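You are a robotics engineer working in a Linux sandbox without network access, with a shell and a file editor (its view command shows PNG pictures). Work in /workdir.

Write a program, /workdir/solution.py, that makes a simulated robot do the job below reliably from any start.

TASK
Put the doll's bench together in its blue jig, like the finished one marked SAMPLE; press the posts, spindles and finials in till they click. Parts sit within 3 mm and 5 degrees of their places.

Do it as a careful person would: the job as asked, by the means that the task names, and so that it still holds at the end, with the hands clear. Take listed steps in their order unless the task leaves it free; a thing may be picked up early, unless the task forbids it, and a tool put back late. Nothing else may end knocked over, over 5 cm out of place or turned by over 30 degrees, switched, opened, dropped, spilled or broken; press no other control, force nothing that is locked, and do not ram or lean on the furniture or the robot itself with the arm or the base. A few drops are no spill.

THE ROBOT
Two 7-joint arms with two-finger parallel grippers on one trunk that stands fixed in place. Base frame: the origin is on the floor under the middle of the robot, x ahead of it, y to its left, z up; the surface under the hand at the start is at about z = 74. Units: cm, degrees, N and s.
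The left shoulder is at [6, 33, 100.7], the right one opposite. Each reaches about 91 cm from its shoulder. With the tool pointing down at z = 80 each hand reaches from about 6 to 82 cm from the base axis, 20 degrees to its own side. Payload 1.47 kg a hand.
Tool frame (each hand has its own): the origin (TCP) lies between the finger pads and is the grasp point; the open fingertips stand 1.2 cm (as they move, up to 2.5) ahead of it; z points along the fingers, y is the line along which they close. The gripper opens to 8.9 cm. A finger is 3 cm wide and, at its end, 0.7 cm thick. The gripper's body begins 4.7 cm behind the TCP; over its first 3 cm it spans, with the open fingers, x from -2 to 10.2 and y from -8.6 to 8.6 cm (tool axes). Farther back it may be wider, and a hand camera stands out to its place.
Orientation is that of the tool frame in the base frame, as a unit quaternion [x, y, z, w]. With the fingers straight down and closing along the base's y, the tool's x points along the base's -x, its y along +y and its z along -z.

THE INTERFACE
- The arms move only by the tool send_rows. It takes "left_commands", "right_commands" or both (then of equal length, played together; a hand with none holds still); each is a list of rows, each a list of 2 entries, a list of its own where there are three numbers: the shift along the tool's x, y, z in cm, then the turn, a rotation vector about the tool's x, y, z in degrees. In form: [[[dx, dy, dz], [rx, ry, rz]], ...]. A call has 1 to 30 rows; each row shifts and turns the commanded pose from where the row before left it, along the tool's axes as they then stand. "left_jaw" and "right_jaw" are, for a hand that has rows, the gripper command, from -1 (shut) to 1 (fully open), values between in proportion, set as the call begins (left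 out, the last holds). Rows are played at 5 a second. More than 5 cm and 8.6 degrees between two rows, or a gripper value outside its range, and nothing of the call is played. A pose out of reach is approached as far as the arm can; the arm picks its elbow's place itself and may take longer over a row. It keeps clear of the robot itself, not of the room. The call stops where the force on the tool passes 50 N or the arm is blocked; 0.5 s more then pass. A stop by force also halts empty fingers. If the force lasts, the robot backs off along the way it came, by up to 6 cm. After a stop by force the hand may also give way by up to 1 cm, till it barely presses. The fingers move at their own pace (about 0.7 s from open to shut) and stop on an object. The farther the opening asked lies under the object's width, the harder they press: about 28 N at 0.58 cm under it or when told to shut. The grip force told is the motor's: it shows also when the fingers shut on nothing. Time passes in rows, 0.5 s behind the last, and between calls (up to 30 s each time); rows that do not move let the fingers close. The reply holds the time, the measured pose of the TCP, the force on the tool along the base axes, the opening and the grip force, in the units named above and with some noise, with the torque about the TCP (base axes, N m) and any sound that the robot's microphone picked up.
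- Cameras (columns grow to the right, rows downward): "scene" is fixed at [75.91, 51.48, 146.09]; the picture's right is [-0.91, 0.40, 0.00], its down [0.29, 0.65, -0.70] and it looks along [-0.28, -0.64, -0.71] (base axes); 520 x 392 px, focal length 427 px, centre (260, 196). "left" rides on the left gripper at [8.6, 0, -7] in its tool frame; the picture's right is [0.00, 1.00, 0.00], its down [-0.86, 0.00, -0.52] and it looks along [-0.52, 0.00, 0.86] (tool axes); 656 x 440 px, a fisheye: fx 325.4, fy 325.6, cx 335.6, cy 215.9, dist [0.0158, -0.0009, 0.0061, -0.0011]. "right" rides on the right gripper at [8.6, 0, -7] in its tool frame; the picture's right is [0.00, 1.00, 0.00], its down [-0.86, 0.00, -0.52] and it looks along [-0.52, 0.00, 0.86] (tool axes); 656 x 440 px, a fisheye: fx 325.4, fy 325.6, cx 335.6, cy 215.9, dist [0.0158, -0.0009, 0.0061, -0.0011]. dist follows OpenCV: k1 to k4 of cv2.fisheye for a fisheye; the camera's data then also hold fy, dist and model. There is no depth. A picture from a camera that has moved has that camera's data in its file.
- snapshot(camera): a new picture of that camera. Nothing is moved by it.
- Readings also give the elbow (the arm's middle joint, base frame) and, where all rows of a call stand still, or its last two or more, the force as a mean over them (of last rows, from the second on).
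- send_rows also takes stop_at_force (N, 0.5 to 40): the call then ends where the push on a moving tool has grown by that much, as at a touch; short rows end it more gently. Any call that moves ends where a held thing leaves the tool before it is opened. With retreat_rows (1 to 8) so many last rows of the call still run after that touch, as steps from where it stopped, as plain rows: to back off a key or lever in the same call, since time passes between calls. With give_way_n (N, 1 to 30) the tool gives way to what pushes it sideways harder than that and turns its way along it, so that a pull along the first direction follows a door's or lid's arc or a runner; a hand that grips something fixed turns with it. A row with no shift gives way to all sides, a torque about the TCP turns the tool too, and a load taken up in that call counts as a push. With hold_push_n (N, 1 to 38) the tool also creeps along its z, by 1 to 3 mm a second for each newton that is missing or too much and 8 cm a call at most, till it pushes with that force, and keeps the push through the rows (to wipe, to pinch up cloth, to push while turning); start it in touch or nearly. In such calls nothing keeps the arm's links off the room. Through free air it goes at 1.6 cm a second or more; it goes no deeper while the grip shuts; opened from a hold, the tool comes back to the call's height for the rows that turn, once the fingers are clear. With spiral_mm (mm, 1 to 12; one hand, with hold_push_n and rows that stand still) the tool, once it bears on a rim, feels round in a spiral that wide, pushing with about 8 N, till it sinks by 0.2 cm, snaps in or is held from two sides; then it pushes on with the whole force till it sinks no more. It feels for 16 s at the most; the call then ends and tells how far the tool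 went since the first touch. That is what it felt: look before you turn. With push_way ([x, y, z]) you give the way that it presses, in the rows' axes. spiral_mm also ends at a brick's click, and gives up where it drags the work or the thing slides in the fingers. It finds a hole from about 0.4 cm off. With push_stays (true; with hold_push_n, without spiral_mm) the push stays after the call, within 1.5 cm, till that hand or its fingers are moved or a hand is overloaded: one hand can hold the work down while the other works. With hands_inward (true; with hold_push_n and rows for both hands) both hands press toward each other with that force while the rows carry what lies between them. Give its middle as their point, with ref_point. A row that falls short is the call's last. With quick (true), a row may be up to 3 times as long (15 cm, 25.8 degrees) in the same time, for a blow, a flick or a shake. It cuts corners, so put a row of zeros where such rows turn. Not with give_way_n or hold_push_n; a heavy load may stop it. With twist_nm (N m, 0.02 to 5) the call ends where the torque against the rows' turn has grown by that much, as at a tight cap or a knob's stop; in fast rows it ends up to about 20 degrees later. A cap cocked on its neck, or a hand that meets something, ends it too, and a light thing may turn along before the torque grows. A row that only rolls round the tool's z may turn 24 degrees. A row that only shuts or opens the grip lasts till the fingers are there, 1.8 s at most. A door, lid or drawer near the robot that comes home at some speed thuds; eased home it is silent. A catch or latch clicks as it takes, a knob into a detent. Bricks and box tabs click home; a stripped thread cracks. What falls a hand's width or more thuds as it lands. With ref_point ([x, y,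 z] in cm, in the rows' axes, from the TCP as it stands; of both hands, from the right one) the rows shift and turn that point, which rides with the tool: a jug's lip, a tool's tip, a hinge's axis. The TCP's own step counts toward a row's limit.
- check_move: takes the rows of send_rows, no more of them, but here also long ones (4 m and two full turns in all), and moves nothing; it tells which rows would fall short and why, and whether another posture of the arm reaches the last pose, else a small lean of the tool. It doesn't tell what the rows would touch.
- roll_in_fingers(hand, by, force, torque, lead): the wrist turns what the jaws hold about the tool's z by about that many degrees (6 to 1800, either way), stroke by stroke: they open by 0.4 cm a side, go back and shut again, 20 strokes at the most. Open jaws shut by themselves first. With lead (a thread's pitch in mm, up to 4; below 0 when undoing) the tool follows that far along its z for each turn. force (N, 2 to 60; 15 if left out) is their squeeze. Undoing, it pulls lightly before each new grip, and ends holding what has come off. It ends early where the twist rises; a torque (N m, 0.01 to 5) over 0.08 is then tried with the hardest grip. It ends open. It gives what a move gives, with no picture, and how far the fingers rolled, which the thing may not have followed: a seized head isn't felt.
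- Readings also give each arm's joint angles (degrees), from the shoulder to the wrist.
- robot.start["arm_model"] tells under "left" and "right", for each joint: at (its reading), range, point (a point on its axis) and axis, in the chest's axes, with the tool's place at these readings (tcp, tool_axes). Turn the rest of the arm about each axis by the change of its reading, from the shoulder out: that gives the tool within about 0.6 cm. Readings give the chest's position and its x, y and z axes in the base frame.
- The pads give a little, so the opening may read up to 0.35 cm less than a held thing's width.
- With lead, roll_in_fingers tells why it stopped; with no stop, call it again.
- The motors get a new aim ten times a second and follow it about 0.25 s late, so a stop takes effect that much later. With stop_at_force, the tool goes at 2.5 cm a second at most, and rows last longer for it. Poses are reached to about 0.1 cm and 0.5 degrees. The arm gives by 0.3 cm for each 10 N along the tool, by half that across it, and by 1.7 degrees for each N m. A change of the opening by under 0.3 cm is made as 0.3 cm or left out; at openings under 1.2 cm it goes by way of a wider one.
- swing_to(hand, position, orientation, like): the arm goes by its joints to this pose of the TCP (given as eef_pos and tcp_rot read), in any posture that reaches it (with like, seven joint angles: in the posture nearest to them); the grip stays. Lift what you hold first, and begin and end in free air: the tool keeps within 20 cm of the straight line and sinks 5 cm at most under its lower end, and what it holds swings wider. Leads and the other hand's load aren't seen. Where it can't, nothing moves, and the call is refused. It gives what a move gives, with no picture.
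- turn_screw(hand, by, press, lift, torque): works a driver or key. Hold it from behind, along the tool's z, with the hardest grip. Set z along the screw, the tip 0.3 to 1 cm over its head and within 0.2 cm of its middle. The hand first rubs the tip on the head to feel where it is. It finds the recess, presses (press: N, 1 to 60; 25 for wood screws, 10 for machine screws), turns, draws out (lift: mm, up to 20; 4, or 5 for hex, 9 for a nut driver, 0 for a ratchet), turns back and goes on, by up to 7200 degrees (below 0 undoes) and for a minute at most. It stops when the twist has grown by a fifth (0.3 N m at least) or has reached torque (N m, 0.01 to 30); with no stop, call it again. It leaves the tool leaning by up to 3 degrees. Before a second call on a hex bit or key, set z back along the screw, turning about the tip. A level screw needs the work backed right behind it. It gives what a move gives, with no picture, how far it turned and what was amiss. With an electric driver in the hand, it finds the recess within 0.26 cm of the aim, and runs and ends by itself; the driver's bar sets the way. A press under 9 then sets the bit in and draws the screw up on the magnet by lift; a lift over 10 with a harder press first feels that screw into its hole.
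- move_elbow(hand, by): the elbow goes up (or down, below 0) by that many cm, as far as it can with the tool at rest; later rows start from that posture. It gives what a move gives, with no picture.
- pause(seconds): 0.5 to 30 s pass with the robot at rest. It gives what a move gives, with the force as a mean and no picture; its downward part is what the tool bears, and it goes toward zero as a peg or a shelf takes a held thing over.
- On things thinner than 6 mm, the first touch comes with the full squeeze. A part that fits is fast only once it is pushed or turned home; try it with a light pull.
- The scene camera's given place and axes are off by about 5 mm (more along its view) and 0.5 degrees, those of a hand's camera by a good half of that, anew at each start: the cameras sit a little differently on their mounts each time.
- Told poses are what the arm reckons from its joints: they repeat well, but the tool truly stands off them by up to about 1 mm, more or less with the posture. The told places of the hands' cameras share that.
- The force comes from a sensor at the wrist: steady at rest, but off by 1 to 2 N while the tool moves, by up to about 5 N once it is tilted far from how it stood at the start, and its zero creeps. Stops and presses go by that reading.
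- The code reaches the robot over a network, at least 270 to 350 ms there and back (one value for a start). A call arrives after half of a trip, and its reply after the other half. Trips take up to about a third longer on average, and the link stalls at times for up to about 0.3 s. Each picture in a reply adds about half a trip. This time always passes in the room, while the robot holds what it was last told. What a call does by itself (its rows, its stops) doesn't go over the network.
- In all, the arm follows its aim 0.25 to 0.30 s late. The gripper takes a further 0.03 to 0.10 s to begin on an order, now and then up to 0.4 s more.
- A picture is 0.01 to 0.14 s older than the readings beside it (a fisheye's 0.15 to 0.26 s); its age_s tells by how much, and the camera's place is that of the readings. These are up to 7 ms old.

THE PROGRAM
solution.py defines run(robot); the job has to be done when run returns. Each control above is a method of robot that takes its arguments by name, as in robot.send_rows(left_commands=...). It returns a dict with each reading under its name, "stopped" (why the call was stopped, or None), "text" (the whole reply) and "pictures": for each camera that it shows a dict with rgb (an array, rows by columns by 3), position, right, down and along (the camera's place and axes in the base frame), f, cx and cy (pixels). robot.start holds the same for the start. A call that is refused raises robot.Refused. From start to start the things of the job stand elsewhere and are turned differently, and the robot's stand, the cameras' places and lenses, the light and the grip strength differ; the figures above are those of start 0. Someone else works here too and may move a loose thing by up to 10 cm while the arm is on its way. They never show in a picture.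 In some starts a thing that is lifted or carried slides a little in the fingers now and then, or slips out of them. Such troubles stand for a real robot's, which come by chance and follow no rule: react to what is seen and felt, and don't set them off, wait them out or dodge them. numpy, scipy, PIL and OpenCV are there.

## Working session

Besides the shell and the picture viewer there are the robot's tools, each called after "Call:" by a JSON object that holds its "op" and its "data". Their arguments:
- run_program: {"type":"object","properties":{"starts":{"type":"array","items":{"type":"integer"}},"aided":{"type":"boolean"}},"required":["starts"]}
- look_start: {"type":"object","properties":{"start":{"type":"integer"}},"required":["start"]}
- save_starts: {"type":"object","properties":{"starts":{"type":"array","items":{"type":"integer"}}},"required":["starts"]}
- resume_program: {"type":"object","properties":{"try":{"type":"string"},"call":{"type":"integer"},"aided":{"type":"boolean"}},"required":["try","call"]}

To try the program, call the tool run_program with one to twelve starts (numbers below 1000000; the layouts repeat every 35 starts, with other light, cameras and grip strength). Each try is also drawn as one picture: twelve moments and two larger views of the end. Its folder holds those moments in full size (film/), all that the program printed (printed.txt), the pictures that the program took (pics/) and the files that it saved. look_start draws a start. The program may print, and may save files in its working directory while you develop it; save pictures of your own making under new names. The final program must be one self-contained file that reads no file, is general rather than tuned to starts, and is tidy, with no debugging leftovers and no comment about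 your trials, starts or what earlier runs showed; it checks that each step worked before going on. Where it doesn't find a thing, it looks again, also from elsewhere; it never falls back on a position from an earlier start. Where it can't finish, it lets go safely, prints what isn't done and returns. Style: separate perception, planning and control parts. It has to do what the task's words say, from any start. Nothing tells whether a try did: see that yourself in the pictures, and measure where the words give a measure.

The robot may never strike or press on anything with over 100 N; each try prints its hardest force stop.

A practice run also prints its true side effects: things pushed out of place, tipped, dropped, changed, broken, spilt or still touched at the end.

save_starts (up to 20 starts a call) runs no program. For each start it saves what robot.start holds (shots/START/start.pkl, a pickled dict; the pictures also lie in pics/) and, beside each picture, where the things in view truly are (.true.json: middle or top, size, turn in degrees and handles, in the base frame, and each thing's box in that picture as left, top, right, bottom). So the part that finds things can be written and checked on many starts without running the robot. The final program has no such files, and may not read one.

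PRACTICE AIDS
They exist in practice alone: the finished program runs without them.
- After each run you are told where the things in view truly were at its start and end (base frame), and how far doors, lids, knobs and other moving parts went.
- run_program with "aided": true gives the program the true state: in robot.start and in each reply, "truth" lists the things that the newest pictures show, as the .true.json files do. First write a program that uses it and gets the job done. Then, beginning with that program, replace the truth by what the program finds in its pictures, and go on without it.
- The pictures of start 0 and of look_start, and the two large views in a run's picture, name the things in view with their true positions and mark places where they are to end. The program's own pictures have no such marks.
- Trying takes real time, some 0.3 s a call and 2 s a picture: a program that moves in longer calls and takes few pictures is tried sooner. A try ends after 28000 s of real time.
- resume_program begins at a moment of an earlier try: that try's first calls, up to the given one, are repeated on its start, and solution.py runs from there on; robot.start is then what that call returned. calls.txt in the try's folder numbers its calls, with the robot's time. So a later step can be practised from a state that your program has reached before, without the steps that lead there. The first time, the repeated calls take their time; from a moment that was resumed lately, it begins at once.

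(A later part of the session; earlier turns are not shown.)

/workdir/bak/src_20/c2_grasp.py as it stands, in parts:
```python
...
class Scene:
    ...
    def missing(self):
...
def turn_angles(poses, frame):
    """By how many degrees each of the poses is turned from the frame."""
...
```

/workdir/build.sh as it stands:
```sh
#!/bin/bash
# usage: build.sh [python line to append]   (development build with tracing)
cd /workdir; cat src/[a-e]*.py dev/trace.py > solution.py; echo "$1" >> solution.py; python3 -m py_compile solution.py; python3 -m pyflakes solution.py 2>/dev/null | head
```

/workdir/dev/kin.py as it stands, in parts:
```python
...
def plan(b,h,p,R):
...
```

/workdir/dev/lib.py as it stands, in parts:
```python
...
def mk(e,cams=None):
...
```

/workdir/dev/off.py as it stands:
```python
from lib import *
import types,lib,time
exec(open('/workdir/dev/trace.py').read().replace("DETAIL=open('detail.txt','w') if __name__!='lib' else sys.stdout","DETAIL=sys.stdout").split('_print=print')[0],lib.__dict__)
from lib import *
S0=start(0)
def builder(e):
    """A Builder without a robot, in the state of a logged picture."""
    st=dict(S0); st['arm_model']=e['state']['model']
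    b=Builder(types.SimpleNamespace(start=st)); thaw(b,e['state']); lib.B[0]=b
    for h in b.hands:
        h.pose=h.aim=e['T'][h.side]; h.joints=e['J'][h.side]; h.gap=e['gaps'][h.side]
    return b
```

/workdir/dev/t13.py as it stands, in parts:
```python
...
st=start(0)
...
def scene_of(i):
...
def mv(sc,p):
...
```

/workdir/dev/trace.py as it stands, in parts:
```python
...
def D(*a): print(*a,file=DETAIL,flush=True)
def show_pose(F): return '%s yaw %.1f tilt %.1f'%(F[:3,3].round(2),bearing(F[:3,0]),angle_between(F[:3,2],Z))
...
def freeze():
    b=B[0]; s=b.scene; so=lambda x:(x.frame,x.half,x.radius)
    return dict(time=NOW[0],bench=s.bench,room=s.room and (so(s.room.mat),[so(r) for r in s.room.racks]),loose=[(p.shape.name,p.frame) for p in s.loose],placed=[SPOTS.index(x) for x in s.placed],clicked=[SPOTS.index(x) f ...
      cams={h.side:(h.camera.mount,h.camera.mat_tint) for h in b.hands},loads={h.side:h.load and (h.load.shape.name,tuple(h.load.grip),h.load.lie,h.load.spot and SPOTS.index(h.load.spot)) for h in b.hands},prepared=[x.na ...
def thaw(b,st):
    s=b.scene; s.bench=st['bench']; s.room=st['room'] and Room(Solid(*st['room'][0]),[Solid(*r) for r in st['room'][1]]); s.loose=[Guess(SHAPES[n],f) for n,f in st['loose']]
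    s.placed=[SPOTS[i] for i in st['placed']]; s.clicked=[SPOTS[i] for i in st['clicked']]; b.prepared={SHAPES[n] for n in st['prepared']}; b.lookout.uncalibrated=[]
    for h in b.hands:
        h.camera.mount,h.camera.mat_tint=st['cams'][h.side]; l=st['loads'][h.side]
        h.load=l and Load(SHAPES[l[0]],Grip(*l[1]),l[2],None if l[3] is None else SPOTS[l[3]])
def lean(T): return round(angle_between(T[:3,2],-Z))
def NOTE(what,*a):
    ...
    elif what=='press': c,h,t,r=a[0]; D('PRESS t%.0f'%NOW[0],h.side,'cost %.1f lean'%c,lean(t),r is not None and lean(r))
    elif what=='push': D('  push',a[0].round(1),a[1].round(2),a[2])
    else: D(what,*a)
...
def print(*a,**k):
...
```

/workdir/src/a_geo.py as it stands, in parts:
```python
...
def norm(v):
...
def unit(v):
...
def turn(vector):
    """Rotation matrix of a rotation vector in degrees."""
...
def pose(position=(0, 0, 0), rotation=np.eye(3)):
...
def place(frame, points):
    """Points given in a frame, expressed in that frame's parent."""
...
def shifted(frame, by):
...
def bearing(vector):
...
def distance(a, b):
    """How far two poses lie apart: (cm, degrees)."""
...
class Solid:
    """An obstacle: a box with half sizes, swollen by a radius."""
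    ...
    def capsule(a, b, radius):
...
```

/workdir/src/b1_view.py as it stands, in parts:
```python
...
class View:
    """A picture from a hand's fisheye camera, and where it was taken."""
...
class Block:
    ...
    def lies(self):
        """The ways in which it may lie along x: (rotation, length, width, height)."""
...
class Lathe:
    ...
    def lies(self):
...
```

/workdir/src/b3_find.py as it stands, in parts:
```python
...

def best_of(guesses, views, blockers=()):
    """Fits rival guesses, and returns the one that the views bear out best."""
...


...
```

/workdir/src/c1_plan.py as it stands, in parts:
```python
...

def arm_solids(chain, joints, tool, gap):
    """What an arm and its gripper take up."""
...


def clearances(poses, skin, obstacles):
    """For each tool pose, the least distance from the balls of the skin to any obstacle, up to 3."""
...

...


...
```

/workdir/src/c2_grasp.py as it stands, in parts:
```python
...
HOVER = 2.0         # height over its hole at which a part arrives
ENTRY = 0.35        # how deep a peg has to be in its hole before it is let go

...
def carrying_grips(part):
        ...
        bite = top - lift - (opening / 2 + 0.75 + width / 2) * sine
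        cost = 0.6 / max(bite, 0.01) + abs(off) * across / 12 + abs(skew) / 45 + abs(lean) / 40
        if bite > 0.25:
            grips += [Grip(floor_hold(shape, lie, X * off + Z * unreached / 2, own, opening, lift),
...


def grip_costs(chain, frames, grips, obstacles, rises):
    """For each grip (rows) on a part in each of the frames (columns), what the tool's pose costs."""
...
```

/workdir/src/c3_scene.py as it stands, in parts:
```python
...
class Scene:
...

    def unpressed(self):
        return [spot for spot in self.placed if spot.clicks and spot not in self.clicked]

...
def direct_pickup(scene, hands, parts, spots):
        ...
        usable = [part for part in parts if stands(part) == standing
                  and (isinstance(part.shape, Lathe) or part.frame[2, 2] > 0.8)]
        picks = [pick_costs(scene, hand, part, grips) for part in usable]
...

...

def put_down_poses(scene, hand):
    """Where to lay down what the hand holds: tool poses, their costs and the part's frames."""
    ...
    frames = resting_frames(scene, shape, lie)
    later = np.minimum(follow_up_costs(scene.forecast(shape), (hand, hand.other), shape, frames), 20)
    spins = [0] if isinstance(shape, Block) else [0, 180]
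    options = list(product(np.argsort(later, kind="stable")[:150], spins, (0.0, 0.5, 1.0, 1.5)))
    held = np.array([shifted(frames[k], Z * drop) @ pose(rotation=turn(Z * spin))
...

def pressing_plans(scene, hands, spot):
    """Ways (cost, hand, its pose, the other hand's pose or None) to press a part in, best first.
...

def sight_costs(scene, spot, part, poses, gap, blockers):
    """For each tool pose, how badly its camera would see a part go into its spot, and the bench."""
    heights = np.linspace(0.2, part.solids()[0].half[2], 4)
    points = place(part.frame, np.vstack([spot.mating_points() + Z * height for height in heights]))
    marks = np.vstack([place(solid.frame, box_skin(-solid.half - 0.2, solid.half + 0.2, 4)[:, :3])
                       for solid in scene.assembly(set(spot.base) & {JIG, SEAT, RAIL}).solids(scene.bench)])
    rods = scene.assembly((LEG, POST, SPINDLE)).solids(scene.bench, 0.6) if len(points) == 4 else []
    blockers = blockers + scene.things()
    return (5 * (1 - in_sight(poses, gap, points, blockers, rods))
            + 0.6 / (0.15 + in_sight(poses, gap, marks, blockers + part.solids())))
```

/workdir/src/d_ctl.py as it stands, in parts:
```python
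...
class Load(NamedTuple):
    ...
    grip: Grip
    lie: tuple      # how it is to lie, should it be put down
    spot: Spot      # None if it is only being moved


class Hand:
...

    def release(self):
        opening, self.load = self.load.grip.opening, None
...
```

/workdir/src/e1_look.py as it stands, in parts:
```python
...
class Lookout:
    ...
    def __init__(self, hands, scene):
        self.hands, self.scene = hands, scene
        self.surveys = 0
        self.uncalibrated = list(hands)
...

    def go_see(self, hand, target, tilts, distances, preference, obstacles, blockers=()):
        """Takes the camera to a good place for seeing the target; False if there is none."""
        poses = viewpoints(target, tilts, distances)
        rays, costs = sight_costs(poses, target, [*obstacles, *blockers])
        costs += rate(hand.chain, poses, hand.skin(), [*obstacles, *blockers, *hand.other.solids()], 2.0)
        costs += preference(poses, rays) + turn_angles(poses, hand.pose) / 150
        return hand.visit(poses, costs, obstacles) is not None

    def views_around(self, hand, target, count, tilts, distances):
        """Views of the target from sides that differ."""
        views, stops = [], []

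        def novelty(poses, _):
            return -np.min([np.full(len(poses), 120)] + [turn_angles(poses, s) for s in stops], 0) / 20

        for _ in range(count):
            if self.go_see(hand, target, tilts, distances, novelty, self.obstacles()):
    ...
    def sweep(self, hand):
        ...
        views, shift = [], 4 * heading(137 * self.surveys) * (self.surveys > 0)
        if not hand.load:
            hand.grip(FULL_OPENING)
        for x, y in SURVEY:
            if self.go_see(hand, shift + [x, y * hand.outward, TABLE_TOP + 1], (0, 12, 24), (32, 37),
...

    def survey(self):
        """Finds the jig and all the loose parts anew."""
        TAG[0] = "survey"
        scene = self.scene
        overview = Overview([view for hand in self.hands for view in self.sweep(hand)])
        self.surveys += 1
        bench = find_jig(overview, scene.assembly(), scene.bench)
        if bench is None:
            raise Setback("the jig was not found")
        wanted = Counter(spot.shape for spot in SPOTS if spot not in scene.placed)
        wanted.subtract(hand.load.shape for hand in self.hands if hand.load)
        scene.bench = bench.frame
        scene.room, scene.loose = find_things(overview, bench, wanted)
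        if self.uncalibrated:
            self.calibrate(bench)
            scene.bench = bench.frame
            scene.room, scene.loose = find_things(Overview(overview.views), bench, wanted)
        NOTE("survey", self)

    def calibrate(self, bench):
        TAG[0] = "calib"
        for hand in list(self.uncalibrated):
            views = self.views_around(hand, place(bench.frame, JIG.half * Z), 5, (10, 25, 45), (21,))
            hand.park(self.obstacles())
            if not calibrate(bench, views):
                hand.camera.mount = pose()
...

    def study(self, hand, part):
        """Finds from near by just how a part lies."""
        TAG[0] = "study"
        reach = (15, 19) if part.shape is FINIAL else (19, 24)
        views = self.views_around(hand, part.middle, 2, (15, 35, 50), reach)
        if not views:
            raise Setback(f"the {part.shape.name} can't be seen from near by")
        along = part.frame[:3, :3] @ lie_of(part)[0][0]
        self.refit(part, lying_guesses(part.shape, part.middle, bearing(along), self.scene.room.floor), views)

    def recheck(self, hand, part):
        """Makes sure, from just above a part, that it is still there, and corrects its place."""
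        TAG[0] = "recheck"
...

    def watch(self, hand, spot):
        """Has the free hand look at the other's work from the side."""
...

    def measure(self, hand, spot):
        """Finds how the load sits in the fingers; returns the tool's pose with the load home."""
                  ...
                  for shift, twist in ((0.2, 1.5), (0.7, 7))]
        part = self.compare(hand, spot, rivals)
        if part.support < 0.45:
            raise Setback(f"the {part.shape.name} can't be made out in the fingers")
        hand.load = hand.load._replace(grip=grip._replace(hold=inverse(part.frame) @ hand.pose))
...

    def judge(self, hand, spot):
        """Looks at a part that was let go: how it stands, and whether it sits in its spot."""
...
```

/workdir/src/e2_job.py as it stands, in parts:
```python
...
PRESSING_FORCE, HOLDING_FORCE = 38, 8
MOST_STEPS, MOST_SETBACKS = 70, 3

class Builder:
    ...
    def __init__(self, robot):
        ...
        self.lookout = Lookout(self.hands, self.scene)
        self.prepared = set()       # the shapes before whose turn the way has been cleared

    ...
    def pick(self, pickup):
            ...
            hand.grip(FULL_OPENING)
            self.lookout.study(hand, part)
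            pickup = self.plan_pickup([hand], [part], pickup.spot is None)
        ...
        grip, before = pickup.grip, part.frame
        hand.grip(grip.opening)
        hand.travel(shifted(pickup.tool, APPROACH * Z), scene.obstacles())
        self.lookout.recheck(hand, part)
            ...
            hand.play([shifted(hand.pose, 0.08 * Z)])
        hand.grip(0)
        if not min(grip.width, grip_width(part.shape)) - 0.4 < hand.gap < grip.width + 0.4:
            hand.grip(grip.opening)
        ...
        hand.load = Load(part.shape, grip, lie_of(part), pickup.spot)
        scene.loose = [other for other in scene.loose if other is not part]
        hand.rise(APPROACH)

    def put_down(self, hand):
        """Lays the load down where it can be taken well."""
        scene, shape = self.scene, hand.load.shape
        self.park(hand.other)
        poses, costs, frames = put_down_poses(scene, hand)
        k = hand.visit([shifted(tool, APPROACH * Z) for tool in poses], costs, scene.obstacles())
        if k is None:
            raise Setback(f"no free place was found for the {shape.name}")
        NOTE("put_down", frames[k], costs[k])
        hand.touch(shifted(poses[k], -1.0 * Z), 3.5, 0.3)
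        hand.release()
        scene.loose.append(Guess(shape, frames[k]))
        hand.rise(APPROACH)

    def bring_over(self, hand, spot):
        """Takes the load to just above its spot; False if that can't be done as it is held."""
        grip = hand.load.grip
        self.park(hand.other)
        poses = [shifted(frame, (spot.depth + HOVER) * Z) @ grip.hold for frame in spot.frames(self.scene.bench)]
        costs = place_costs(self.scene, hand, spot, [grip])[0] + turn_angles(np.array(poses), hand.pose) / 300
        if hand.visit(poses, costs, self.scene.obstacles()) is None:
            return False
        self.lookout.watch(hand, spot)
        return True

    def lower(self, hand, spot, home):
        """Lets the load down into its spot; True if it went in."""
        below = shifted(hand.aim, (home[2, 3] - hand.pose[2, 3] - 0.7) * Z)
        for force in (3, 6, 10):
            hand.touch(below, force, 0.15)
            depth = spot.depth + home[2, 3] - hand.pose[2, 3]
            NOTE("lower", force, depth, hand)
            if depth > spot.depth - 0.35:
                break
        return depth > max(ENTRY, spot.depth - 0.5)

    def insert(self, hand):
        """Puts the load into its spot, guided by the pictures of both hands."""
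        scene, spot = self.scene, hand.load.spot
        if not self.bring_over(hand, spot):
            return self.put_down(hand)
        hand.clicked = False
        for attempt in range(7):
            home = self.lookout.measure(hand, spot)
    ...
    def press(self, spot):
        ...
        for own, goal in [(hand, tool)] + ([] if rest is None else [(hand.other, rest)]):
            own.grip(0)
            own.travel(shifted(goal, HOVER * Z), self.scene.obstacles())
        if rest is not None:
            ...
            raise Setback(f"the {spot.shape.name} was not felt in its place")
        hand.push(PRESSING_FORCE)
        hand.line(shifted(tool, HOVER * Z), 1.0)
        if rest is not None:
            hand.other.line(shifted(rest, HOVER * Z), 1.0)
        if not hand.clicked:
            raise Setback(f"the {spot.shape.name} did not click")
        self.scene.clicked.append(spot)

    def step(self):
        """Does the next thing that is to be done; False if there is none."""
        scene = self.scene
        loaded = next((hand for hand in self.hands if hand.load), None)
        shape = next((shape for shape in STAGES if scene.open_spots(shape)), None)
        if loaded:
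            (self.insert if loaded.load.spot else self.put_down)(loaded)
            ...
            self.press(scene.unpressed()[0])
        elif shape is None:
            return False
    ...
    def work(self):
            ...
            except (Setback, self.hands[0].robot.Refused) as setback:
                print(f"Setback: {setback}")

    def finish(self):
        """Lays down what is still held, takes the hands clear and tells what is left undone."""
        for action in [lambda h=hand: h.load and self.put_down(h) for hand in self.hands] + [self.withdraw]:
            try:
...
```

```bash
cd /workdir && cat > dev/ed.py <<'EOF'
def sub(path, old, new, count=1):
    path='/workdir/'+path
    s=open(path).read()
    assert old in s, (path, old[:80])
    open(path,'w').write(s.replace(old,new,count))
def cut(path, start, end, new):
    """replace from start up to (not including) end; end None = to the end of file"""
    path='/workdir/'+path
    s=open(path).read(); a=s.index(start); b=len(s) if end is None else s.index(end,a+1)
    open(path,'w').write(s[:a]+new+s[b:])
EOF
cd dev && python3 - <<'EOF'
from ed import *
cut('src/c3_scene.py','def sight_costs',None,'''def sight_costs(scene, spot, part, poses, gap, blockers):
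    """For each tool pose, how badly its camera would see a part go into its spot, and the bench."""
    heights = np.linspace(0.2, part.solids()[0].half[2], 4)
    points = place(part.frame, np.vstack([spot.mating_points() + Z * height for height in heights]))
    marks = np.vstack([place(solid.frame, box_skin(-solid.half - 0.2, solid.half + 0.2, 4)[:, :3])
                       for solid in scene.assembly({JIG, SEAT, RAIL} & set(spot.base)).solids(scene.bench)])
    row = Group([(other.shape, other.frame) for other in scene.placed if other.frame[2, 3] == spot.frame[2, 3]])
    blockers = blockers + scene.things()
    return (5 * (1 - in_sight(poses, gap, points, blockers, row.solids(scene.bench, 0.6)))
            + 0.6 / (0.15 + in_sight(poses, gap, marks, blockers + part.solids())))


def hand_over_plans(scene, hand):
    """Ways (cost, the load's frame, grip) in which the other hand can take the load, best first."""
    shape, hold, taker, obstacles = hand.load.shape, hand.load.grip.hold, hand.other, scene.obstacles()
    turns = product(range(0, 360, 30), range(-90, 91, 30), range(0, 360, 30))
    rotations = [turn(Z * yaw) @ turn(Y * pitch) @ turn(X * roll) for yaw, pitch, roll in turns]
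    frames = np.array([pose(middle - rotation @ shape.middle, rotation)
                       for middle, rotation in product(MEETING_PLACES, rotations)])
    frames = frames[(frames @ hold)[:, 2, 2] < 0.1]
    giving = rate(hand.chain, frames @ hold, hand.skin(), obstacles, 2.0)
    frames, giving = frames[np.isfinite(giving)], giving[np.isfinite(giving)]
    grips = [grip for grip in working_grips(shape) if clearances(
        [grip.hold, backed(grip.hold)], gripper_skin(grip.opening + 1.5), gripper_solids(hold, hand.gap + 2)).min() > 1]
    if not grips or not len(frames):
        return []
    later = np.min([place_costs(scene.forecast(shape), taker, spot, grips).min(1)
                    for spot in scene.open_spots(shape)], 0).clip(0, 10) + [grip.cost for grip in grips]
    plans = []
    for k in cheapest(later, 8):
        tools, skin = frames @ grips[k].hold, gripper_skin(grips[k].opening)
        costs = later[k] + giving + rate(taker.chain, tools, skin, obstacles, 2.0) + 2 * tools[:, 2, 2]
        for n in cheapest(costs, 3):
            arm = arm_solids(hand.chain, hand.chain.postures([frames[n] @ hold])[0][0], frames[n] @ hold, hand.gap)
            if np.isfinite(rate(taker.chain, [tools[n], backed(tools[n])], skin, arm, 0.8)).all():
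                plans.append((costs[n], frames[n], grips[k]))
    return sorted(plans, key=lambda plan: plan[0])
''')
sub('src/c3_scene.py','''    later = np.minimum(follow_up_costs(scene.forecast(shape), (hand, hand.other), shape, frames), 20)
''','''    later = np.minimum(follow_up_costs(scene.forecast(shape), (hand, hand.other), shape, frames), 20)
    later += norm(frames[:, :2, 3] - MEETING_PLACES[0, :2]) / 50
''')
sub('src/c3_scene.py','''                  and (isinstance(part.shape, Lathe) or part.frame[2, 2] > 0.8)]''','''                  and not overturned(part)]''')
sub('src/b3_find.py','''def best_of(''','''def overturned(part):
    return isinstance(part.shape, Block) and part.frame[2, 2] < 0.7


def best_of(''')
sub('src/c2_grasp.py','''ENTRY = 0.35 ''','''MEETING_PLACES = np.array([[50.0, 0, 104], [60.0, 0, 104]])     # where parts change hands
ENTRY = 0.35 ''')
sub('src/c2_grasp.py','''        cost = 0.6 / max(bite, 0.01) + abs(off) * across / 12 + abs(skew) / 45 + abs(lean) / 40
''','''        cost = 0.6 / max(bite, 0.01) + abs(skew) / 45 + abs(lean) / 40
        cost += length / 4 - abs(off) / 2 if overturned(part) else abs(off) * across / 12
''')
sub('src/c2_grasp.py','''def grip_costs(''','''def backed(tool):
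    """The pose from which a hand reaches for a part that the other one holds out."""
    return tool @ pose(-5 * Z)


def grip_costs(''')
cut('src/c1_plan.py','def arm_solids','def clearances','''def gripper_solids(tool, gap):
    """What a gripper, its camera and the wrist take up."""
    return [Solid.capsule(*place(tool, [-WRIST_BACK * Z, -16 * Z]), ARM_RADIUS),
            Solid.capsule(*place(tool, [[9.6, 0, -8.5], [5, 0, -11]]), 2.7), *finger_solids(tool, gap)]


def arm_solids(chain, joints, tool, gap):
    """What an arm and its gripper take up."""
    corners = [*chain.forward(joints[None])[2][0, [1, 3, 5]], place(tool, -WRIST_BACK * Z)]
    return [Solid.capsule(a, b, ARM_RADIUS) for a, b in zip(corners, corners[1:])] + gripper_solids(tool, gap)


''')

# control
sub('src/d_ctl.py','''    lie: tuple      # how it is to lie, should it be put down
    spot: Spot      # None if it is only being moved
''','''    lie: tuple          # how it is to lie, should it be put down
    origin: np.ndarray  # where it stood, if it did
    spot: Spot          # None if it is only being moved
''')
sub('src/d_ctl.py','''    def release(self):''','''    def prepare(self, gap, obstacles):
        """Sets the opening of the empty fingers, at the rest if they have no room for that here."""
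        swept = np.vstack([gripper_skin(opening) for opening in np.linspace(self.gap, gap, 6)])
        if abs(gap - self.gap) > 0.3 and clearances([self.pose], swept, obstacles + self.other.solids()) < 0.5:
            self.park(obstacles)
        self.grip(gap)

    def take(self, load):
        """Shuts the fingers on a part, and makes sure by their gap that they have it."""
        self.grip(0)
        if not min(load.grip.width, grip_width(load.shape)) - 0.4 < self.gap < load.grip.width + 0.4:
            self.grip(load.grip.opening)
            raise Setback(f"the fingers did not shut on the {load.shape.name} as they should")
        self.load = load

    def release(self):''')

# looking
cut('src/e1_look.py','    def go_see','    def views_around','''    def go_see(self, hand, target, tilts, distances, preference, obstacles, blockers=()):
        """Takes the camera to a good place for seeing the target; False if there is none."""
        if not hand.load:
            hand.prepare(FULL_OPENING, obstacles)
        poses, solids = viewpoints(target, tilts, distances), [*obstacles, *blockers]
        rays = sight_lines(poses, target)[1][:, 0]
        costs = rate(hand.chain, poses, np.vstack([hand.skin(), gripper_skin(0)]), solids + hand.other.solids(), 2.0)
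        costs += preference(poses, unit(rays)) + norm(rays) / 10 + turn_angles(poses, hand.pose) / 150
        return hand.visit(poses, costs, obstacles) is not None

''')
cut('src/e1_look.py','        def novelty','        for _ in range(count)','''        blockers = [solid for solid in self.obstacles() if solid.distances(target) > 0.3]

        def novelty(poses, _):
            return (-np.min([np.full(len(poses), 120)] + [turn_angles(poses, s) for s in stops], 0) / 20
                    - 5 * in_sight(poses, hand.gap, target[None], blockers))

''')
sub('src/e1_look.py','''        views, stops = [], []

        blockers''','''        views, stops = [], []
        blockers''')
sub('src/e1_look.py','''        if not hand.load:
            hand.grip(FULL_OPENING)
        for x, y in SURVEY''','''        for x, y in SURVEY''')
cut('src/e1_look.py','    def survey(self)','    def calibrate','''    def survey(self):
        """Finds the jig and all the loose parts anew, with a second sweep if any is missing."""
        scene, views = self.scene, []
        wanted = Counter(spot.shape for spot in SPOTS if spot not in scene.placed)
        wanted.subtract(hand.load.shape for hand in self.hands if hand.load)
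        for _ in range(2):
            TAG[0] = "survey"
            views += [view for hand in self.hands for view in self.sweep(hand)]
            self.sweeps += 1
            bench = find_jig(Overview(views), scene.assembly(without=scene.doubtful), scene.bench)
            if bench is None:
                raise Setback("the jig was not found")
            if self.uncalibrated:
                self.update(bench, views, wanted)
                self.calibrate(bench)
            self.update(bench, views, wanted)
            NOTE("survey", self)
            if len(scene.loose) == sum(wanted.values()):
                break

    def update(self, bench, views, wanted):
        self.scene.bench = bench.frame
        self.scene.room, self.scene.loose = find_things(Overview(views), bench, wanted)

''')
s=open('/workdir/src/e1_look.py').read().replace('self.surveys','self.sweeps'); open('/workdir/src/e1_look.py','w').write(s)
cut('src/e1_look.py','    def study','    def recheck','''    def study(self, hand, part):
        """Finds from near by just how a part lies."""
        TAG[0] = "study"
        reach = (15, 19) if part.shape is FINIAL else (19, 24)
        views = self.views_around(hand, part.middle, 2 + overturned(part), (15, 35, 50), reach)
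        if not views:
            raise Setback(f"the {part.shape.name} can't be seen from near by")
        along = part.frame[:3, :3] @ lie_of(part)[0][0]
        rivals = lying_guesses(part.shape, part.middle, bearing(along), self.scene.room.floor)
        self.refit(part, [*rivals, Guess(part.shape, part.frame, 0.3, 3, pivot=part.shape.middle)], views)

''')
cut('src/e1_look.py','    def watch','    def measure','''    def follow(self, hand):
        """Where the other hand's load is, by a picture from this one."""
        TAG[0] = "follow"
        held = hand.other.held()
        seen = best_of([Guess(held.shape, held.frame, 0.3, 2, pivot=hand.other.load.grip.hold[:3, 3])], [hand.look()])
        NOTE("refit", held, seen)
        return seen if seen.support > 0.6 and seen.seen > 40 else held

    def watch(self, hand, spot):
        """Has the free hand look at the other's work from the side."""
        part = Guess(spot.shape, shifted(hand.held().frame, (0.3 - HOVER) * Z))
        target = place(part.frame, spot.mating_points().mean(0))
        sight = unit(target - place(hand.pose, CAMERA_PLACE))
        lowered = [replace(solid, frame=shifted(solid.frame, -(HOVER + spot.depth) * Z))
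                   for solid in hand.solids()]

        def preference(poses, rays):
            return (3 * np.abs(rays @ sight) - 1.5 * rays[:, 2]
                    + sight_costs(self.scene, spot, part, poses, FULL_OPENING, hand.solids(False)))

        distances = (16, 20, 25) if isinstance(spot.shape, Lathe) else (22, 28)
        self.watching = self.go_see(hand.other, target, (45, 60, 75), distances, preference,
                                    self.obstacles(), lowered)
        NOTE("watch", self, hand, target)

    def look_at_work(self, hand):
        return [hand.look(), hand.other.look()] if self.watching else [hand.look()]

    def compare(self, spot, rivals, views):
        """The best of the guesses at a part near its spot; the bench is corrected along with it."""
        scene = self.scene
        level = pose(scene.bench[:3, 3], turn(Z * bearing(scene.bench[:3, 0])))
        base = Guess(scene.assembly(spot.base, spot), level, 0.25, [0.4, 0.4, 0.7], pivot=spot.frame[2, 3] * Z)
        others = scene.assembly(set(STAGES) - set(spot.base), spot).solids(level)
        hidden = others + rivals[0].solids(0.25)
        fit([base], views[:1], hidden)
        views = views[:1] + [view for view in views[1:] if register(view, base, (0.25, 0.5), hidden)]
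        part = best_of(rivals, views, others + base.solids())
        fit([base, part], views, others)
        NOTE("compare", base, part, rivals, views, spot)
        if base.support < 0.5:
            raise Setback("the bench was not seen where it had been")
        scene.bench = base.frame
        return part

''')
sub('src/e1_look.py','''        part = self.compare(hand, spot, rivals)
        if part.support < 0.45:
            raise Setback(f"the {part.shape.name} can't''','''        part = self.compare(spot, rivals, self.look_at_work(hand))
        if part.support < 0.45:
            raise Setback(f"the {part.shape.name} can't''')
cut('src/e1_look.py','    def judge',None,'''    def judge(self, views):
        """Settles whether the doubtful part sits in its spot; False if it isn't made out at all."""
        scene, spot = self.scene, self.scene.doubtful
        frame = scene.bench @ spot.frame
        rivals = [Guess(spot.shape, shifted(frame, Z * up), shift, twist)
                  for up, shift, twist in ((0.2 * spot.clicks, 0.1, 1), (spot.depth, 0.4, 4))]
        part = self.compare(spot, rivals, views)
        if part.support < 0.5:
            return False
        home = spot.nearest(scene.bench, part.frame)
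        misses = place(part.frame, spot.mating_points()) - place(home, spot.mating_points())
        if (np.abs(misses) > [0.25, 0.25, 0.25 + 0.25 * spot.clicks]).any() or distance(part.frame, home)[1] > 5:
            scene.unplace(spot)
            scene.loose.append(part)
        scene.doubtful = None
        return True

    def inspect(self):
        """Looks at the doubtful part from several sides."""
        TAG[0] = "inspect"
        scene, spot = self.scene, self.scene.doubtful
        target = place(scene.bench @ spot.frame, spot.shape.middle)
        hand = max(self.hands, key=lambda own: own.outward * target[1])
        hand.other.park(self.obstacles())
        views = self.views_around(hand, target, 3, (45, 60, 75), (20, 26))
        if not views:
            raise Setback(f"the {spot.shape.name} can't be seen from near by")
        if not self.judge(views):
            scene.unplace(spot)
            raise Setback(f"the {spot.shape.name} did not stay in its place")
''')
sub('src/c3_scene.py','''    def unpressed(self):''','''    def unplace(self, spot):
        self.placed, self.clicked = ([own for own in spots if own is not spot] for spots in (self.placed, self.clicked))
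        self.doubtful = None

    def unpressed(self):''')

# building
sub('src/e2_job.py','''            hand.grip(FULL_OPENING)
            self.lookout.study''','''            self.lookout.study''')
sub('src/e2_job.py','''        hand.grip(grip.opening)
        hand.travel(''','''        hand.prepare(grip.opening, scene.obstacles())
        hand.travel(''')
cut('src/e2_job.py','''        hand.grip(0)
        if not min(''','        scene.loose = [other','''        hand.take(Load(part.shape, grip, lie_of(part), part.frame if stands(part) else None, pickup.spot))
''')
cut('src/e2_job.py','    def put_down','    def lower','''    def put_down(self, hand):
        """Lays the load down where it can be taken well, or stands it back where it stood."""
        scene, load = self.scene, hand.load
        self.park(hand.other)
        if load.origin is None:
            poses, costs, frames = put_down_poses(scene, hand)
        else:
            poses, costs, frames = [load.origin @ load.grip.hold], [0], [load.origin]
        k = hand.visit([shifted(tool, APPROACH * Z) for tool in poses], costs, scene.obstacles())
        if k is None:
            raise Setback(f"no free place was found for the {load.shape.name}")
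        NOTE("put_down", frames[k], costs[k])
        hand.touch(shifted(poses[k], -1.0 * Z), 3.5, 0.3)
        hand.release()
        scene.loose.append(Guess(load.shape, frames[k]))
        hand.rise(APPROACH)

    def hand_over(self, hand):
        """Passes the load to the other hand, which takes it from its upper side; False if it can't."""
        taker, load, obstacles = hand.other, hand.load, self.scene.obstacles()
        self.park(taker)
        plans = hand_over_plans(self.scene, hand)
        k = hand.visit([frame @ load.grip.hold for _, frame, _ in plans], [cost for cost, *_ in plans], obstacles)
        if k is None:
            return False
        grip = plans[k][2]
        NOTE("hand_over", plans[k])
        taker.prepare(grip.opening + 1.5, obstacles)
        taker.travel(backed(hand.held().frame @ grip.hold), obstacles)
        tool = self.lookout.follow(taker).frame @ grip.hold
        taker.line(backed(tool))
        if taker.touch(tool, 4):
            taker.line(backed(tool), 1.2)
            raise Setback(f"the fingers met something on their way to the {load.shape.name}")
        taker.take(Load(load.shape, grip, load.shape.lies()[0], None, self.scene.next_spot(load.shape)))
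        hand.release()
        hand.line(backed(hand.aim), 1.2)
        return True

    def bring_over(self, hand, spot):
        """Takes the load to just above its spot; False if that can't be done as it is held."""
        scene, grip = self.scene, hand.load.grip
        self.park(hand.other)
        frames = np.array([shifted(frame, (spot.depth + 0.3) * Z) for frame in spot.frames(scene.bench)])
        poses = np.array([shifted(frame, (HOVER - 0.3) * Z) @ grip.hold for frame in frames])
        costs = place_costs(scene, hand, spot, [grip])[0] + turn_angles(poses, hand.pose) / 300
        costs += sight_costs(scene, spot, Guess(spot.shape, frames[0]), frames @ grip.hold, hand.gap, []) / 2
        if hand.visit(poses, costs, scene.obstacles()) is None:
            return False
        self.lookout.watch(hand, spot)
        return True

''')
cut('src/e2_job.py','''        hand.release()
        hand.rise(APPROACH)
        part, sits''','    def press','''        hand.release()
        scene.placed.append(spot)
        scene.clicked += [spot] if spot.clicks and hand.clicked else []
        scene.doubtful = spot
        hand.rise(APPROACH)
        TAG[0] = "judge"
        self.lookout.judge(self.lookout.look_at_work(hand))

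''')
sub('src/e2_job.py','''            own.grip(0)
''','''            own.prepare(0, self.scene.obstacles())
''')
sub('src/e2_job.py','''        hand.clicked = False
        if not hand.touch(shifted(tool, -0.9''','''        hand.clicked, self.scene.doubtful = False, spot
        if not hand.touch(shifted(tool, -0.9''')
cut('src/e2_job.py','        hand.push(PRESSING_FORCE)','    def step','''        hand.push(PRESSING_FORCE)
        self.presses[spot] += 1
        if hand.clicked:
            self.scene.clicked.append(spot)
            self.scene.doubtful = None
        hand.line(shifted(tool, HOVER * Z), 1.0)
        if rest is not None:
            hand.other.line(shifted(rest, HOVER * Z), 1.0)
        if not hand.clicked:
            raise Setback(f"the {spot.shape.name} did not click")

''')
cut('src/e2_job.py','        if loaded:','        elif shape is None','''        unpressed = [spot for spot in scene.unpressed() if self.presses[spot] < MOST_PRESSES]
        if loaded and loaded.load.spot:
            self.insert(loaded)
        elif loaded:
            if not (loaded.load.lie[0][2, 2] < 0.7 and isinstance(loaded.load.shape, Block) and self.hand_over(loaded)):
                self.put_down(loaded)
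        elif scene.doubtful:
            self.lookout.inspect()
        elif unpressed:
            self.press(unpressed[0])
''')
sub('src/e2_job.py','''        self.prepared = set() ''','''        self.presses = Counter()
        self.prepared = set() ''')
sub('src/e2_job.py','MOST_STEPS, MOST_SETBACKS = 70, 3','MOST_STEPS, MOST_SETBACKS, MOST_PRESSES = 120, 6, 4')
sub('src/e2_job.py','''                print(f"Setback: {setback}")

    def finish''','''                print(f"Setback: {setback}")
                for hand in self.hands:
                    hand.chain.shunned = [hand.pose, *hand.chain.shunned[:2]]

    def finish''')
sub('src/c3_scene.py','''    def unplace(self''','''    def next_spot(self, shape):
        """The spot whose turn it is, if it is one for this shape."""
        spot = next(spot for spot in SPOTS if spot not in self.placed)
        return spot if spot.shape is shape else None

    def unplace(self''')
# trace
sub('dev/trace.py',"h.load.lie,h.load.spot and SPOTS.index(h.load.spot))","h.load.lie,h.load.spot and SPOTS.index(h.load.spot),h.load.origin)")
sub('dev/trace.py',"l[2],None if l[3] is None else SPOTS[l[3]])","l[2],l[4] if len(l)>4 else None,None if l[3] is None else SPOTS[l[3]])")
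sub('dev/trace.py',"dict(time=NOW[0],","dict(time=NOW[0],doubtful=s.doubtful and SPOTS.index(s.doubtful),")
sub('dev/trace.py',"b.lookout.uncalibrated=[]","b.lookout.uncalibrated=[]; s.doubtful=None if st.get('doubtful') is None else SPOTS[st['doubtful']]")
sub('dev/trace.py',"    elif what=='push'","    elif what=='hand_over': D('HANDOVER %.1f'%a[0][0],show_pose(a[0][1]))\n    elif what=='push'")
EOF
cd .. && ./build.sh; cat dev/t13.py
```

```text
from lib import *
import time,sys,types
st=start(0)
H=[types.SimpleNamespace(side=s,chain=Chain(st['arm_model'][s],np.array(st['chest position']),st['chest axes'])) for s in ('left','right')]
H[0].other,H[1].other=H[1],H[0]
def scene_of(i):
    T=truth(i); sc=Scene(); j=[t for t in T if 'jig' in t['name']][0]; yaw=j['yaw']+180*(heading(j['yaw']+90)[0]<0)
    sc.bench=pose(j['centre'],turn(Z*yaw)); l=np.mean([t['centre'] for t in T if 'bench leg' in t['name']],0)
    rk=lambda x,y,n:Solid(pose([x,y,75.8]),np.array([1.2,n/2,0.8]))
    sc.room=Room(Solid(pose([l[0]+9.3,l[1]-25.4,73.5]),np.array([16.2,41.6,1.5])),[rk(l[0],l[1],16),rk(l[0]+13,l[1]+.4,8.5),rk(l[0]+13,l[1]-52,20),rk(l[0],l[1]-52,8.4)])
    for t in T:
        n=t['name']; c=np.array(t['centre'])
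        if t['size'][2]>8: sc.loose.append(Guess({'leg':LEG,'post':POST,'spindle':SPINDLE}[n.split()[-1]],pose(c-4.45*Z)))
        elif 'finial' in n: sc.loose.append(next(lying_guesses(FINIAL,c,t['yaw']+(180 if c[2]>75 else 90),sc.room.floor)))
        elif 'jig' not in n: sc.loose.append(list(lying_guesses(SEAT if 'seat' in n else RAIL,c,t['yaw'],sc.room.floor))[2*(t['tilt']>60)])
    return sc
def lean(T): return round(angle_between(T[:3,2],-Z))
def mv(sc,p):
    sc.loose=[x for x in sc.loose if x is not p.part]; p.hand.load=types.SimpleNamespace(shape=p.part.shape,grip=p.grip,lie=lie_of(p.part) if isinstance(p.part.shape,Block) else p.part.shape.lies()[0])
    P,c,F=put_down_poses(sc,p.hand); k=c.argmin(); sc.loose.append(Guess(p.part.shape,F[k]))
    return ' [mv %s%s %.0f l%d >%s %.0f]'%(p.part.shape.name[:2],p.hand.side[0].upper(),p.cost,lean(p.tool),F[k][:2,3].round(),c[k])
if __name__=='__main__':
 for i in eval(sys.argv[1]):
    sc=scene_of(i); out=''; t0=time.time()
    for shape,spots in STAGES.items():
        for n in range(3):
            p=early_pickup(sc,H,shape)
            if not p: break
            out+=' E'+mv(sc,p)
        for n in range(len(spots)+2):
            todo=sc.open_spots(shape)
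            if not todo: break
            parts=[p for p in sc.loose if p.shape is shape]
            if not parts: out+=' NONE'; break
            p=direct_pickup(sc,H,parts,todo)
            if p:
                if p.cost>7: out+=' %s%s%.0f'%(p.part.shape.name[:2],p.hand.side[0].upper(),p.cost)
                sc.loose=[x for x in sc.loose if x is not p.part]; sc.placed.append(p.spot)
                if p.spot.clicks:
                    pl=pressing_plans(sc,H,p.spot)
                    if not pl: out+=' NOPRESS'
                    elif lean(pl[0][2])>10: out+=' p%d'%lean(pl[0][2])
                continue
            p=moving_pickup(sc,H,parts)
            if not p: out+=' [STUCK %s]'%shape.name; break
            out+=mv(sc,p)
        for s in sc.open_spots(shape): sc.placed.append(s); out+=' !!'
    print(i,out,'t%.0f'%(time.time()-t0),flush=True)
```

```bash
cd /workdir/dev && python3 - <<'EOF'
from ed import *
sub('src/d_ctl.py','''    spot: Spot          # None if it is only being moved
''','''    spot: Spot          # None if it is only being moved

    @property
    def overturned(self):
        return overturned(Guess(self.shape, pose(rotation=self.lie[0])))
''')
sub('src/e2_job.py','''        elif loaded:
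            if not (loaded.load.lie[0][2, 2] < 0.7 and isinstance(loaded.load.shape, Block) and self.hand_over(loaded)):
                self.put_down(loaded)
''','''        elif loaded:
            (self.hand_over if loaded.load.overturned else self.put_down)(loaded)
''')
sub('src/e2_job.py','''which takes it from its upper side; False if it can't."""''','''which takes it from its upper side."""''')
sub('src/e2_job.py','''        if k is None:
            return False
        grip = plans''','''        if k is None:
            return self.put_down(hand)
        grip = plans''')
sub('src/e2_job.py','''        hand.line(backed(hand.aim), 1.2)
        return True
''','''        hand.line(backed(hand.aim), 1.2)
''')
sub('dev/t13.py',"""H=[types.SimpleNamespace(side=s,chain=Chain(st['arm_model'][s],np.array(st['chest position']),st['chest axes'])) for s in ('left','right')]""","H=[Hand(types.SimpleNamespace(start=st),s) for s in ('left','right')]")
sub('dev/t13.py',"""p.hand.load=types.SimpleNamespace(shape=p.part.shape,grip=p.grip,lie=lie_of(p.part) if isinstance(p.part.shape,Block) else p.part.shape.lies()[0])
""","""p.hand.load=Load(p.part.shape,p.grip,lie_of(p.part),None,None); p.hand.gap=p.grip.width
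    if p.hand.load.overturned:
        t=time.time(); pl=hand_over_plans(sc,p.hand); print('handover',p.hand.side,p.grip.hold[:3,3].round(1),len(pl),'t%.0f'%(time.time()-t))
        for c,f,g in pl[:3]: print('   %.1f'%c,show_pose(f),f[:3,0].round(2),(f@p.grip.hold)[:3,2].round(2),(f@g.hold)[:3,2].round(2),g.hold[:3,3].round(1))
        p.hand.load=p.hand.load._replace(lie=p.part.shape.lies()[0],grip=working_grips(p.part.shape)[0])
""")
sub('dev/t13.py',"""        for s in sc.open_spots(shape): sc.placed.append(s); out+=' !!'""","""        for s in sc.open_spots(shape): sc.placed.append(s); out+=' !!'
        sc.loose=[x for x in sc.loose if x.shape is not shape]""")
EOF
cd .. && ./build.sh; cd dev; python3 t13.py "[16]" & cd /workdir/dev; cat > t15.py <<'EOF'
from t13 import *
for shape,roll in ((SEAT,180),(RAIL,180),(RAIL,-90)):
  for yaw in (90,20):
    sc=scene_of(5); sc=sc.forecast(shape); sc.loose=[p for p in sc.loose if p.shape not in (SEAT,RAIL)]
    lie=[l for l in shape.lies() if np.allclose(l[0],turn(X*roll))][0]
    g=Guess(shape,pose([36,10,74+lie[3]/2],turn(Z*yaw)@lie[0])); sc.loose.append(g)
    p=moving_pickup(sc,H,[g]); print(shape.name,roll,yaw,mv(sc,p))
EOF
python3 t15.py; wait
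```

```text
handover right [-1.   2.7 -0.7] 6 t1
   2.8 [ 60.   0. 104.] yaw 90.00 tilt 41.41 [ 0.    0.87 -0.5 ] [ 0.68  0.52 -0.51] [-0.37 -0.9  -0.22] [ 5.8 -0.   2. ]
   3.0 [ 50.   0. 104.] yaw 120.00 tilt 30.00 [-0.43  0.75 -0.5 ] [ 0.24  0.95 -0.2 ] [ 0.48 -0.82 -0.31] [5.8 0.  2. ]
   3.0 [ 60.   0. 104.] yaw 90.00 tilt 41.41 [ 0.    0.87 -0.5 ] [ 0.68  0.52 -0.51] [-0.37 -0.9  -0.22] [5.8 0.  2. ]
16  [mv crR 11 l47 >[38.  0.] 2] t24
handover right [ 8.3  0.  -1.1] 24 t2
   1.8 [ 50.   0. 104.] yaw 30.00 tilt 90.00 [0.75 0.43 0.5 ] [-0.5   0.87 -0.  ] [ 0.5  -0.87  0.  ] [0.  0.  1.4]
   1.8 [ 50.   0. 104.] yaw 30.00 tilt 90.00 [0.43 0.25 0.87] [-0.5   0.87 -0.  ] [ 0.5  -0.87  0.  ] [0.  0.  1.4]
   1.8 [ 50.   0. 104.] yaw -30.00 tilt 90.00 [ 0.43 -0.25  0.87] [ 0.5   0.87 -0.  ] [-0.5  -0.87  0.  ] [0.  0.  1.4]
seat 180 90  [mv seR 3 l0 >[42.  6.] 2]
handover right [ 8.3  0.  -1.1] 24 t2
   1.8 [ 50.   0. 104.] yaw 30.00 tilt 90.00 [0.75 0.43 0.5 ] [-0.5   0.87 -0.  ] [ 0.5  -0.87  0.  ] [0.  0.  1.4]
   1.8 [ 50.   0. 104.] yaw 30.00 tilt 90.00 [0.43 0.25 0.87] [-0.5   0.87 -0.  ] [ 0.5  -0.87  0.  ] [0.  0.  1.4]
   1.8 [ 50.   0. 104.] yaw -30.00 tilt 90.00 [ 0.43 -0.25  0.87] [ 0.5   0.87 -0.  ] [-0.5  -0.87  0.  ] [0.  0.  1.4]
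seat 180 20  [mv seR 3 l0 >[42.  6.] 2]
handover right [ 8.1  0.  -1.9] 24 t1
   1.4 [ 50.   0. 104.] yaw -30.00 tilt 90.00 [ 0.43 -0.25  0.87] [ 0.5   0.87 -0.  ] [-0.6  -0.77 -0.22] [0.5 0.  1.9]
   1.5 [ 50.   0. 104.] yaw 120.00 tilt 90.00 [-0.43  0.75  0.5 ] [0.87 0.5  0.  ] [-0.72 -0.68 -0.13] [0.5 0.  1.9]
   1.6 [ 60.   0. 104.] yaw 150.00 tilt 90.00 [-0.75  0.43  0.5 ] [0.5  0.87 0.  ] [-0.29 -0.95 -0.13] [0.5 0.  1.9]
crest rail 180 90  [mv crR 2 l0 >[42.  6.] 2]
handover right [ 8.1  0.  -1.9] 24 t1
   1.4 [ 50.   0. 104.] yaw -30.00 tilt 90.00 [ 0.43 -0.25  0.87] [ 0.5   0.87 -0.  ] [-0.6  -0.77 -0.22] [0.5 0.  1.9]
   1.5 [ 50.   0. 104.] yaw 120.00 tilt 90.00 [-0.43  0.75  0.5 ] [0.87 0.5  0.  ] [-0.72 -0.68 -0.13] [0.5 0.  1.9]
   1.6 [ 60.   0. 104.] yaw 150.00 tilt 90.00 [-0.75  0.43  0.5 ] [0.5  0.87 0.  ] [-0.29 -0.95 -0.13] [0.5 0.  1.9]
crest rail 180 20  [mv crR 2 l0 >[42.  6.] 2]
handover right [ 8.1 -1.7  0. ] 24 t2
   -0.3 [ 50.   0. 104.] yaw -90.00 tilt 0.00 [-0. -1.  0.] [ 1. -0. -0.] [ 0.  0. -1.] [0.  0.  1.6]
   -0.2 [ 60.   0. 104.] yaw -60.00 tilt 0.00 [ 0.5  -0.87  0.  ] [ 0.87  0.5  -0.  ] [ 0.13 -0.22 -0.97] [-0.5  0.   1.9]
   -0.2 [ 50.   0. 104.] yaw -90.00 tilt 0.00 [-0. -1.  0.] [ 1. -0. -0.] [-0.   -0.26 -0.97] [-0.5  0.   1.9]
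crest rail -90 90  [mv crR 3 l0 >[42.  6.] 2]
handover right [ 8.1 -1.7  0. ] 24 t2
   -0.3 [ 50.   0. 104.] yaw -90.00 tilt 0.00 [-0. -1.  0.] [ 1. -0. -0.] [ 0.  0. -1.] [0.  0.  1.6]
   -0.2 [ 60.   0. 104.] yaw -60.00 tilt 0.00 [ 0.5  -0.87  0.  ] [ 0.87  0.5  -0.  ] [ 0.13 -0.22 -0.97] [-0.5  0.   1.9]
   -0.2 [ 50.   0. 104.] yaw -90.00 tilt 0.00 [-0. -1.  0.] [ 1. -0. -0.] [-0.   -0.26 -0.97] [-0.5  0.   1.9]
crest rail -90 20  [mv crR 3 l0 >[42.  6.] 2]
```

```bash
cd /workdir/dev && cat > t16.py <<'EOF'
from off import *
def go(self,path):
    self.pose=self.aim=path[-1]; self.joints=self.chain.postures([self.pose])[0][0]
Hand.go=go; Hand.swing=lambda s,g,j:go(s,[g]); Hand.grip=lambda s,g:setattr(s,'gap',g)
for run,ks in (('23_29',[139,125]),('23_33',[69]),('23_5',[23,138,146])):
    L=load(run)
    for k in ks:
        while L[k]['tag']!='measure' or not L[k]['state']['loads'][L[k]['cam']]: k+=1
        e=L[k]; b=builder(e); h=[x for x in b.hands if x.load][0]; spot=h.load.spot; t=time.time()
        old=[unit(h.held().frame[:3,3]-place(x.pose,CAMERA_PLACE))@b.scene.bench[:3,:3] for x in (h,h.other)]
        c0=[sight_costs(b.scene,spot,h.held(),x.pose[None],x.gap,[] if x is h else h.solids(False)) for x in (h,h.other)]
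        views=[mk(L[k]),mk(L[k+1])]
        b.lookout.look_at_work=lambda hand:views
        try: b.lookout.measure(h,spot)
        except Setback as s: print(s)
        print(b.bring_over(h,spot),spot.shape.name,'old',np.round(old,1).tolist(),np.round(c0,1).ravel(),'new',[(unit(h.held().frame[:3,3]-place(x.pose,CAMERA_PLACE))@b.scene.bench[:3,:3]).round(1).tolist() for x in (h,h.other)],
          [sight_costs(b.scene,spot,Guess(spot.shape,shifted(h.held().frame,-1.7*Z)),x.pose[None],x.gap,[] if x is h else h.solids(False)).round(1) for x in (h,h.other)],'t%.1f'%(time.time()-t))
# judge + inspect + survey
L=load('23_5'); k=[i for i,e in enumerate(L) if e['tag']=='judge'][14]; e=L[k]; b=builder(e)
spot=[s for s in SPOTS if s not in b.scene.placed][0]; b.scene.placed.append(spot); b.scene.doubtful=spot
print(b.lookout.judge([mk(L[k]),mk(L[k+1])]),b.scene.doubtful)
b.scene.doubtful=spot; it=iter([k,k+1,k+1]); Hand.look=lambda s:mk(L[next(it)]); b.lookout.inspect(); print(b.scene.doubtful,len(b.scene.placed))
L=load('23_33'); b=builder(L[0]); b.lookout.uncalibrated=list(b.hands); it=iter(range(99))
def look(s): e=L[next(it)]; assert e['cam']==s.side; return View(e['pic'],s.camera,finger_solids(e['T'][s.side],e['gap']))
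Hand.look=look; b.lookout.survey()
EOF
python3 t16.py 2>&1 | cut -c1-330
```

```text
  measure views 2 base 0.76 n850 [63.48  1.88 76.74] yaw -94.6 tilt 0.2 part 0.52 n250 rel [ 1.39 -0.23  3.11] yaw -179.9 tilt 9.0 rival 1 ['0.36', '0.52']
  watch True lean 24 ray [ 12. -21.  -6.]
True spindle old [[-0.6, -0.0, -0.8], [0.9, -0.2, -0.4]] [6.2 6.4] new [[-0.6, 0.3, -0.7], [0.8, 0.6, -0.2]] [array([1.]), array([0.8])] t1.1
  measure views 2 base 0.73 n824 [63.53  1.91 76.79] yaw -94.6 tilt 0.1 part 0.36 n210 rel [-0.2   0.03  1.4 ] yaw 179.4 tilt 0.1 rival 1 ['0.37', '0.36']
the spindle can't be made out in the fingers
  watch True lean 15 ray [ 17.   4. -10.]
True spindle old [[-0.6, -0.0, -0.8], [0.9, -0.2, -0.5]] [6.6 6.3] new [[0.4, 0.4, -0.8], [-0.3, 0.8, -0.4]] [array([1.2]), array([0.8])] t1.9
  measure views 1 base 0.00 n0 [62.47 12.11 76.69] yaw -90.0 tilt 0.0 part 0.86 n104 rel [-0.02  0.06  1.3 ] yaw 0.0 tilt 0.4 rival 1 ['0.86', '0.86']
the bench was not seen where it had been
  watch True lean 0 ray [26.  7. -7.]
True seat old [[0.7, -0.0, -0.7], [-0.9, -0.0, -0.5]] [4.6 4. ] new [[0.7, -0.0, -0.7], [-0.3, 1.0, -0.2]] [array([4.]), array([0.9])] t2.3
  measure views 2 base 0.90 n250 [63.66  5.77 76.72] yaw -87.8 tilt 0.1 part 0.85 n315 rel [0.09 0.15 4.97] yaw -0.4 tilt 0.9 rival 0 ['0.85', '0.87']
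  watch True lean 25 ray [ 14.  -4. -14.]
True leg old [[0.7, -0.0, -0.7], [-0.9, -0.2, -0.4]] [2.  0.9] new [[-0.4, 0.6, -0.7], [0.2, 0.7, -0.7]] [array([0.9]), array([1.])] t1.7
  measure views 2 base 0.73 n576 [63.64  5.91 76.66] yaw -87.9 tilt 0.0 part 0.74 n147 rel [ 0.12 -0.04  3.11] yaw 120.4 tilt 0.2 rival 1 ['0.74', '0.74']
  watch True lean 90 ray [ -5. -19.  -5.]
True finial old [[-0.3, 0.5, -0.8], [0.9, -0.3, -0.4]] [4.  0.7] new [[-0.0, 0.6, -0.8], [0.9, -0.3, -0.2]] [array([2.]), array([0.7])] t1.0
  measure views 2 base 0.90 n368 [63.76  5.88 76.67] yaw -88.2 tilt 0.1 part 0.69 n142 rel [-0.09 -0.03  2.68] yaw 179.7 tilt 0.3 rival 0 ['0.69', '0.62']
  watch True lean 90 ray [19.  5. -5.]
True finial old [[-0.8, 0.0, 0.6], [0.9, 0.5, -0.1]] [1.6 1.1] new [[-0.8, -0.2, 0.6], [-0.2, 1.0, -0.2]] [array([2.1]), array([0.7])] t0.9
  measure views 2 base 0.91 n618 [63.72  5.82 76.72] yaw -88.0 tilt 0.1 part 0.91 n217 rel [-0.02 -0.01  0.16] yaw -0.0 tilt 0.4 rival 0 ['0.91', '0.64']
True None
  inspect views 2 base 0.91 n618 [63.73  5.82 76.72] yaw -88.0 tilt 0.1 part 0.91 n217 rel [-0.03 -0.01  0.16] yaw 0.0 tilt 0.4 rival 0 ['0.91', '0.64']
None 8
SURVEY jig [62.5  12.04 76.68] yaw -89.9 tilt 0.1 mat [64.25 12.55] [32.4 83.4] racks [([69.0, -14.0], [3.9, 19.8]), ([55.0, 38.0], [3.0, 15.9]), ([68.0, 38.0], [8.4, 2.7]), ([55.0, -13.0], [7.2, 2.4])]
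    seat [43.3 11.7 75.6] 0.96 | cres [72.6 -7.8 76.4] 0.92 | leg [55.  39.8 79.5] 0.82 | leg [55.  35.4 79.5] 0.77 | leg [55.  31.  79.5] 0.74 | leg [55.  44.2 79.5] 0.62 | post [68.  35.  79.6] 0.96 | post [68.  41.  79.6] 0.89 | spin [ 68.  -14.3  79.6] 0.86 | spin [68.  -9.8 79.6] 0.82 | spin [ 68.  -23.1  79.6] 0.81 | spin 
```

```bash
cd /workdir/dev && python3 - <<'EOF'
from ed import *
sub('src/e1_look.py','''        if part.support < 0.45:
            raise Setback(f"the {part.shape.name} can't''','''        if part.support < 0.55:
            raise Setback(f"the {part.shape.name} can't''')
sub('src/e2_job.py','120, 6, 4','120, 8, 4')
EOF
cd .. && ./build.sh
```

```text
(no output)
```

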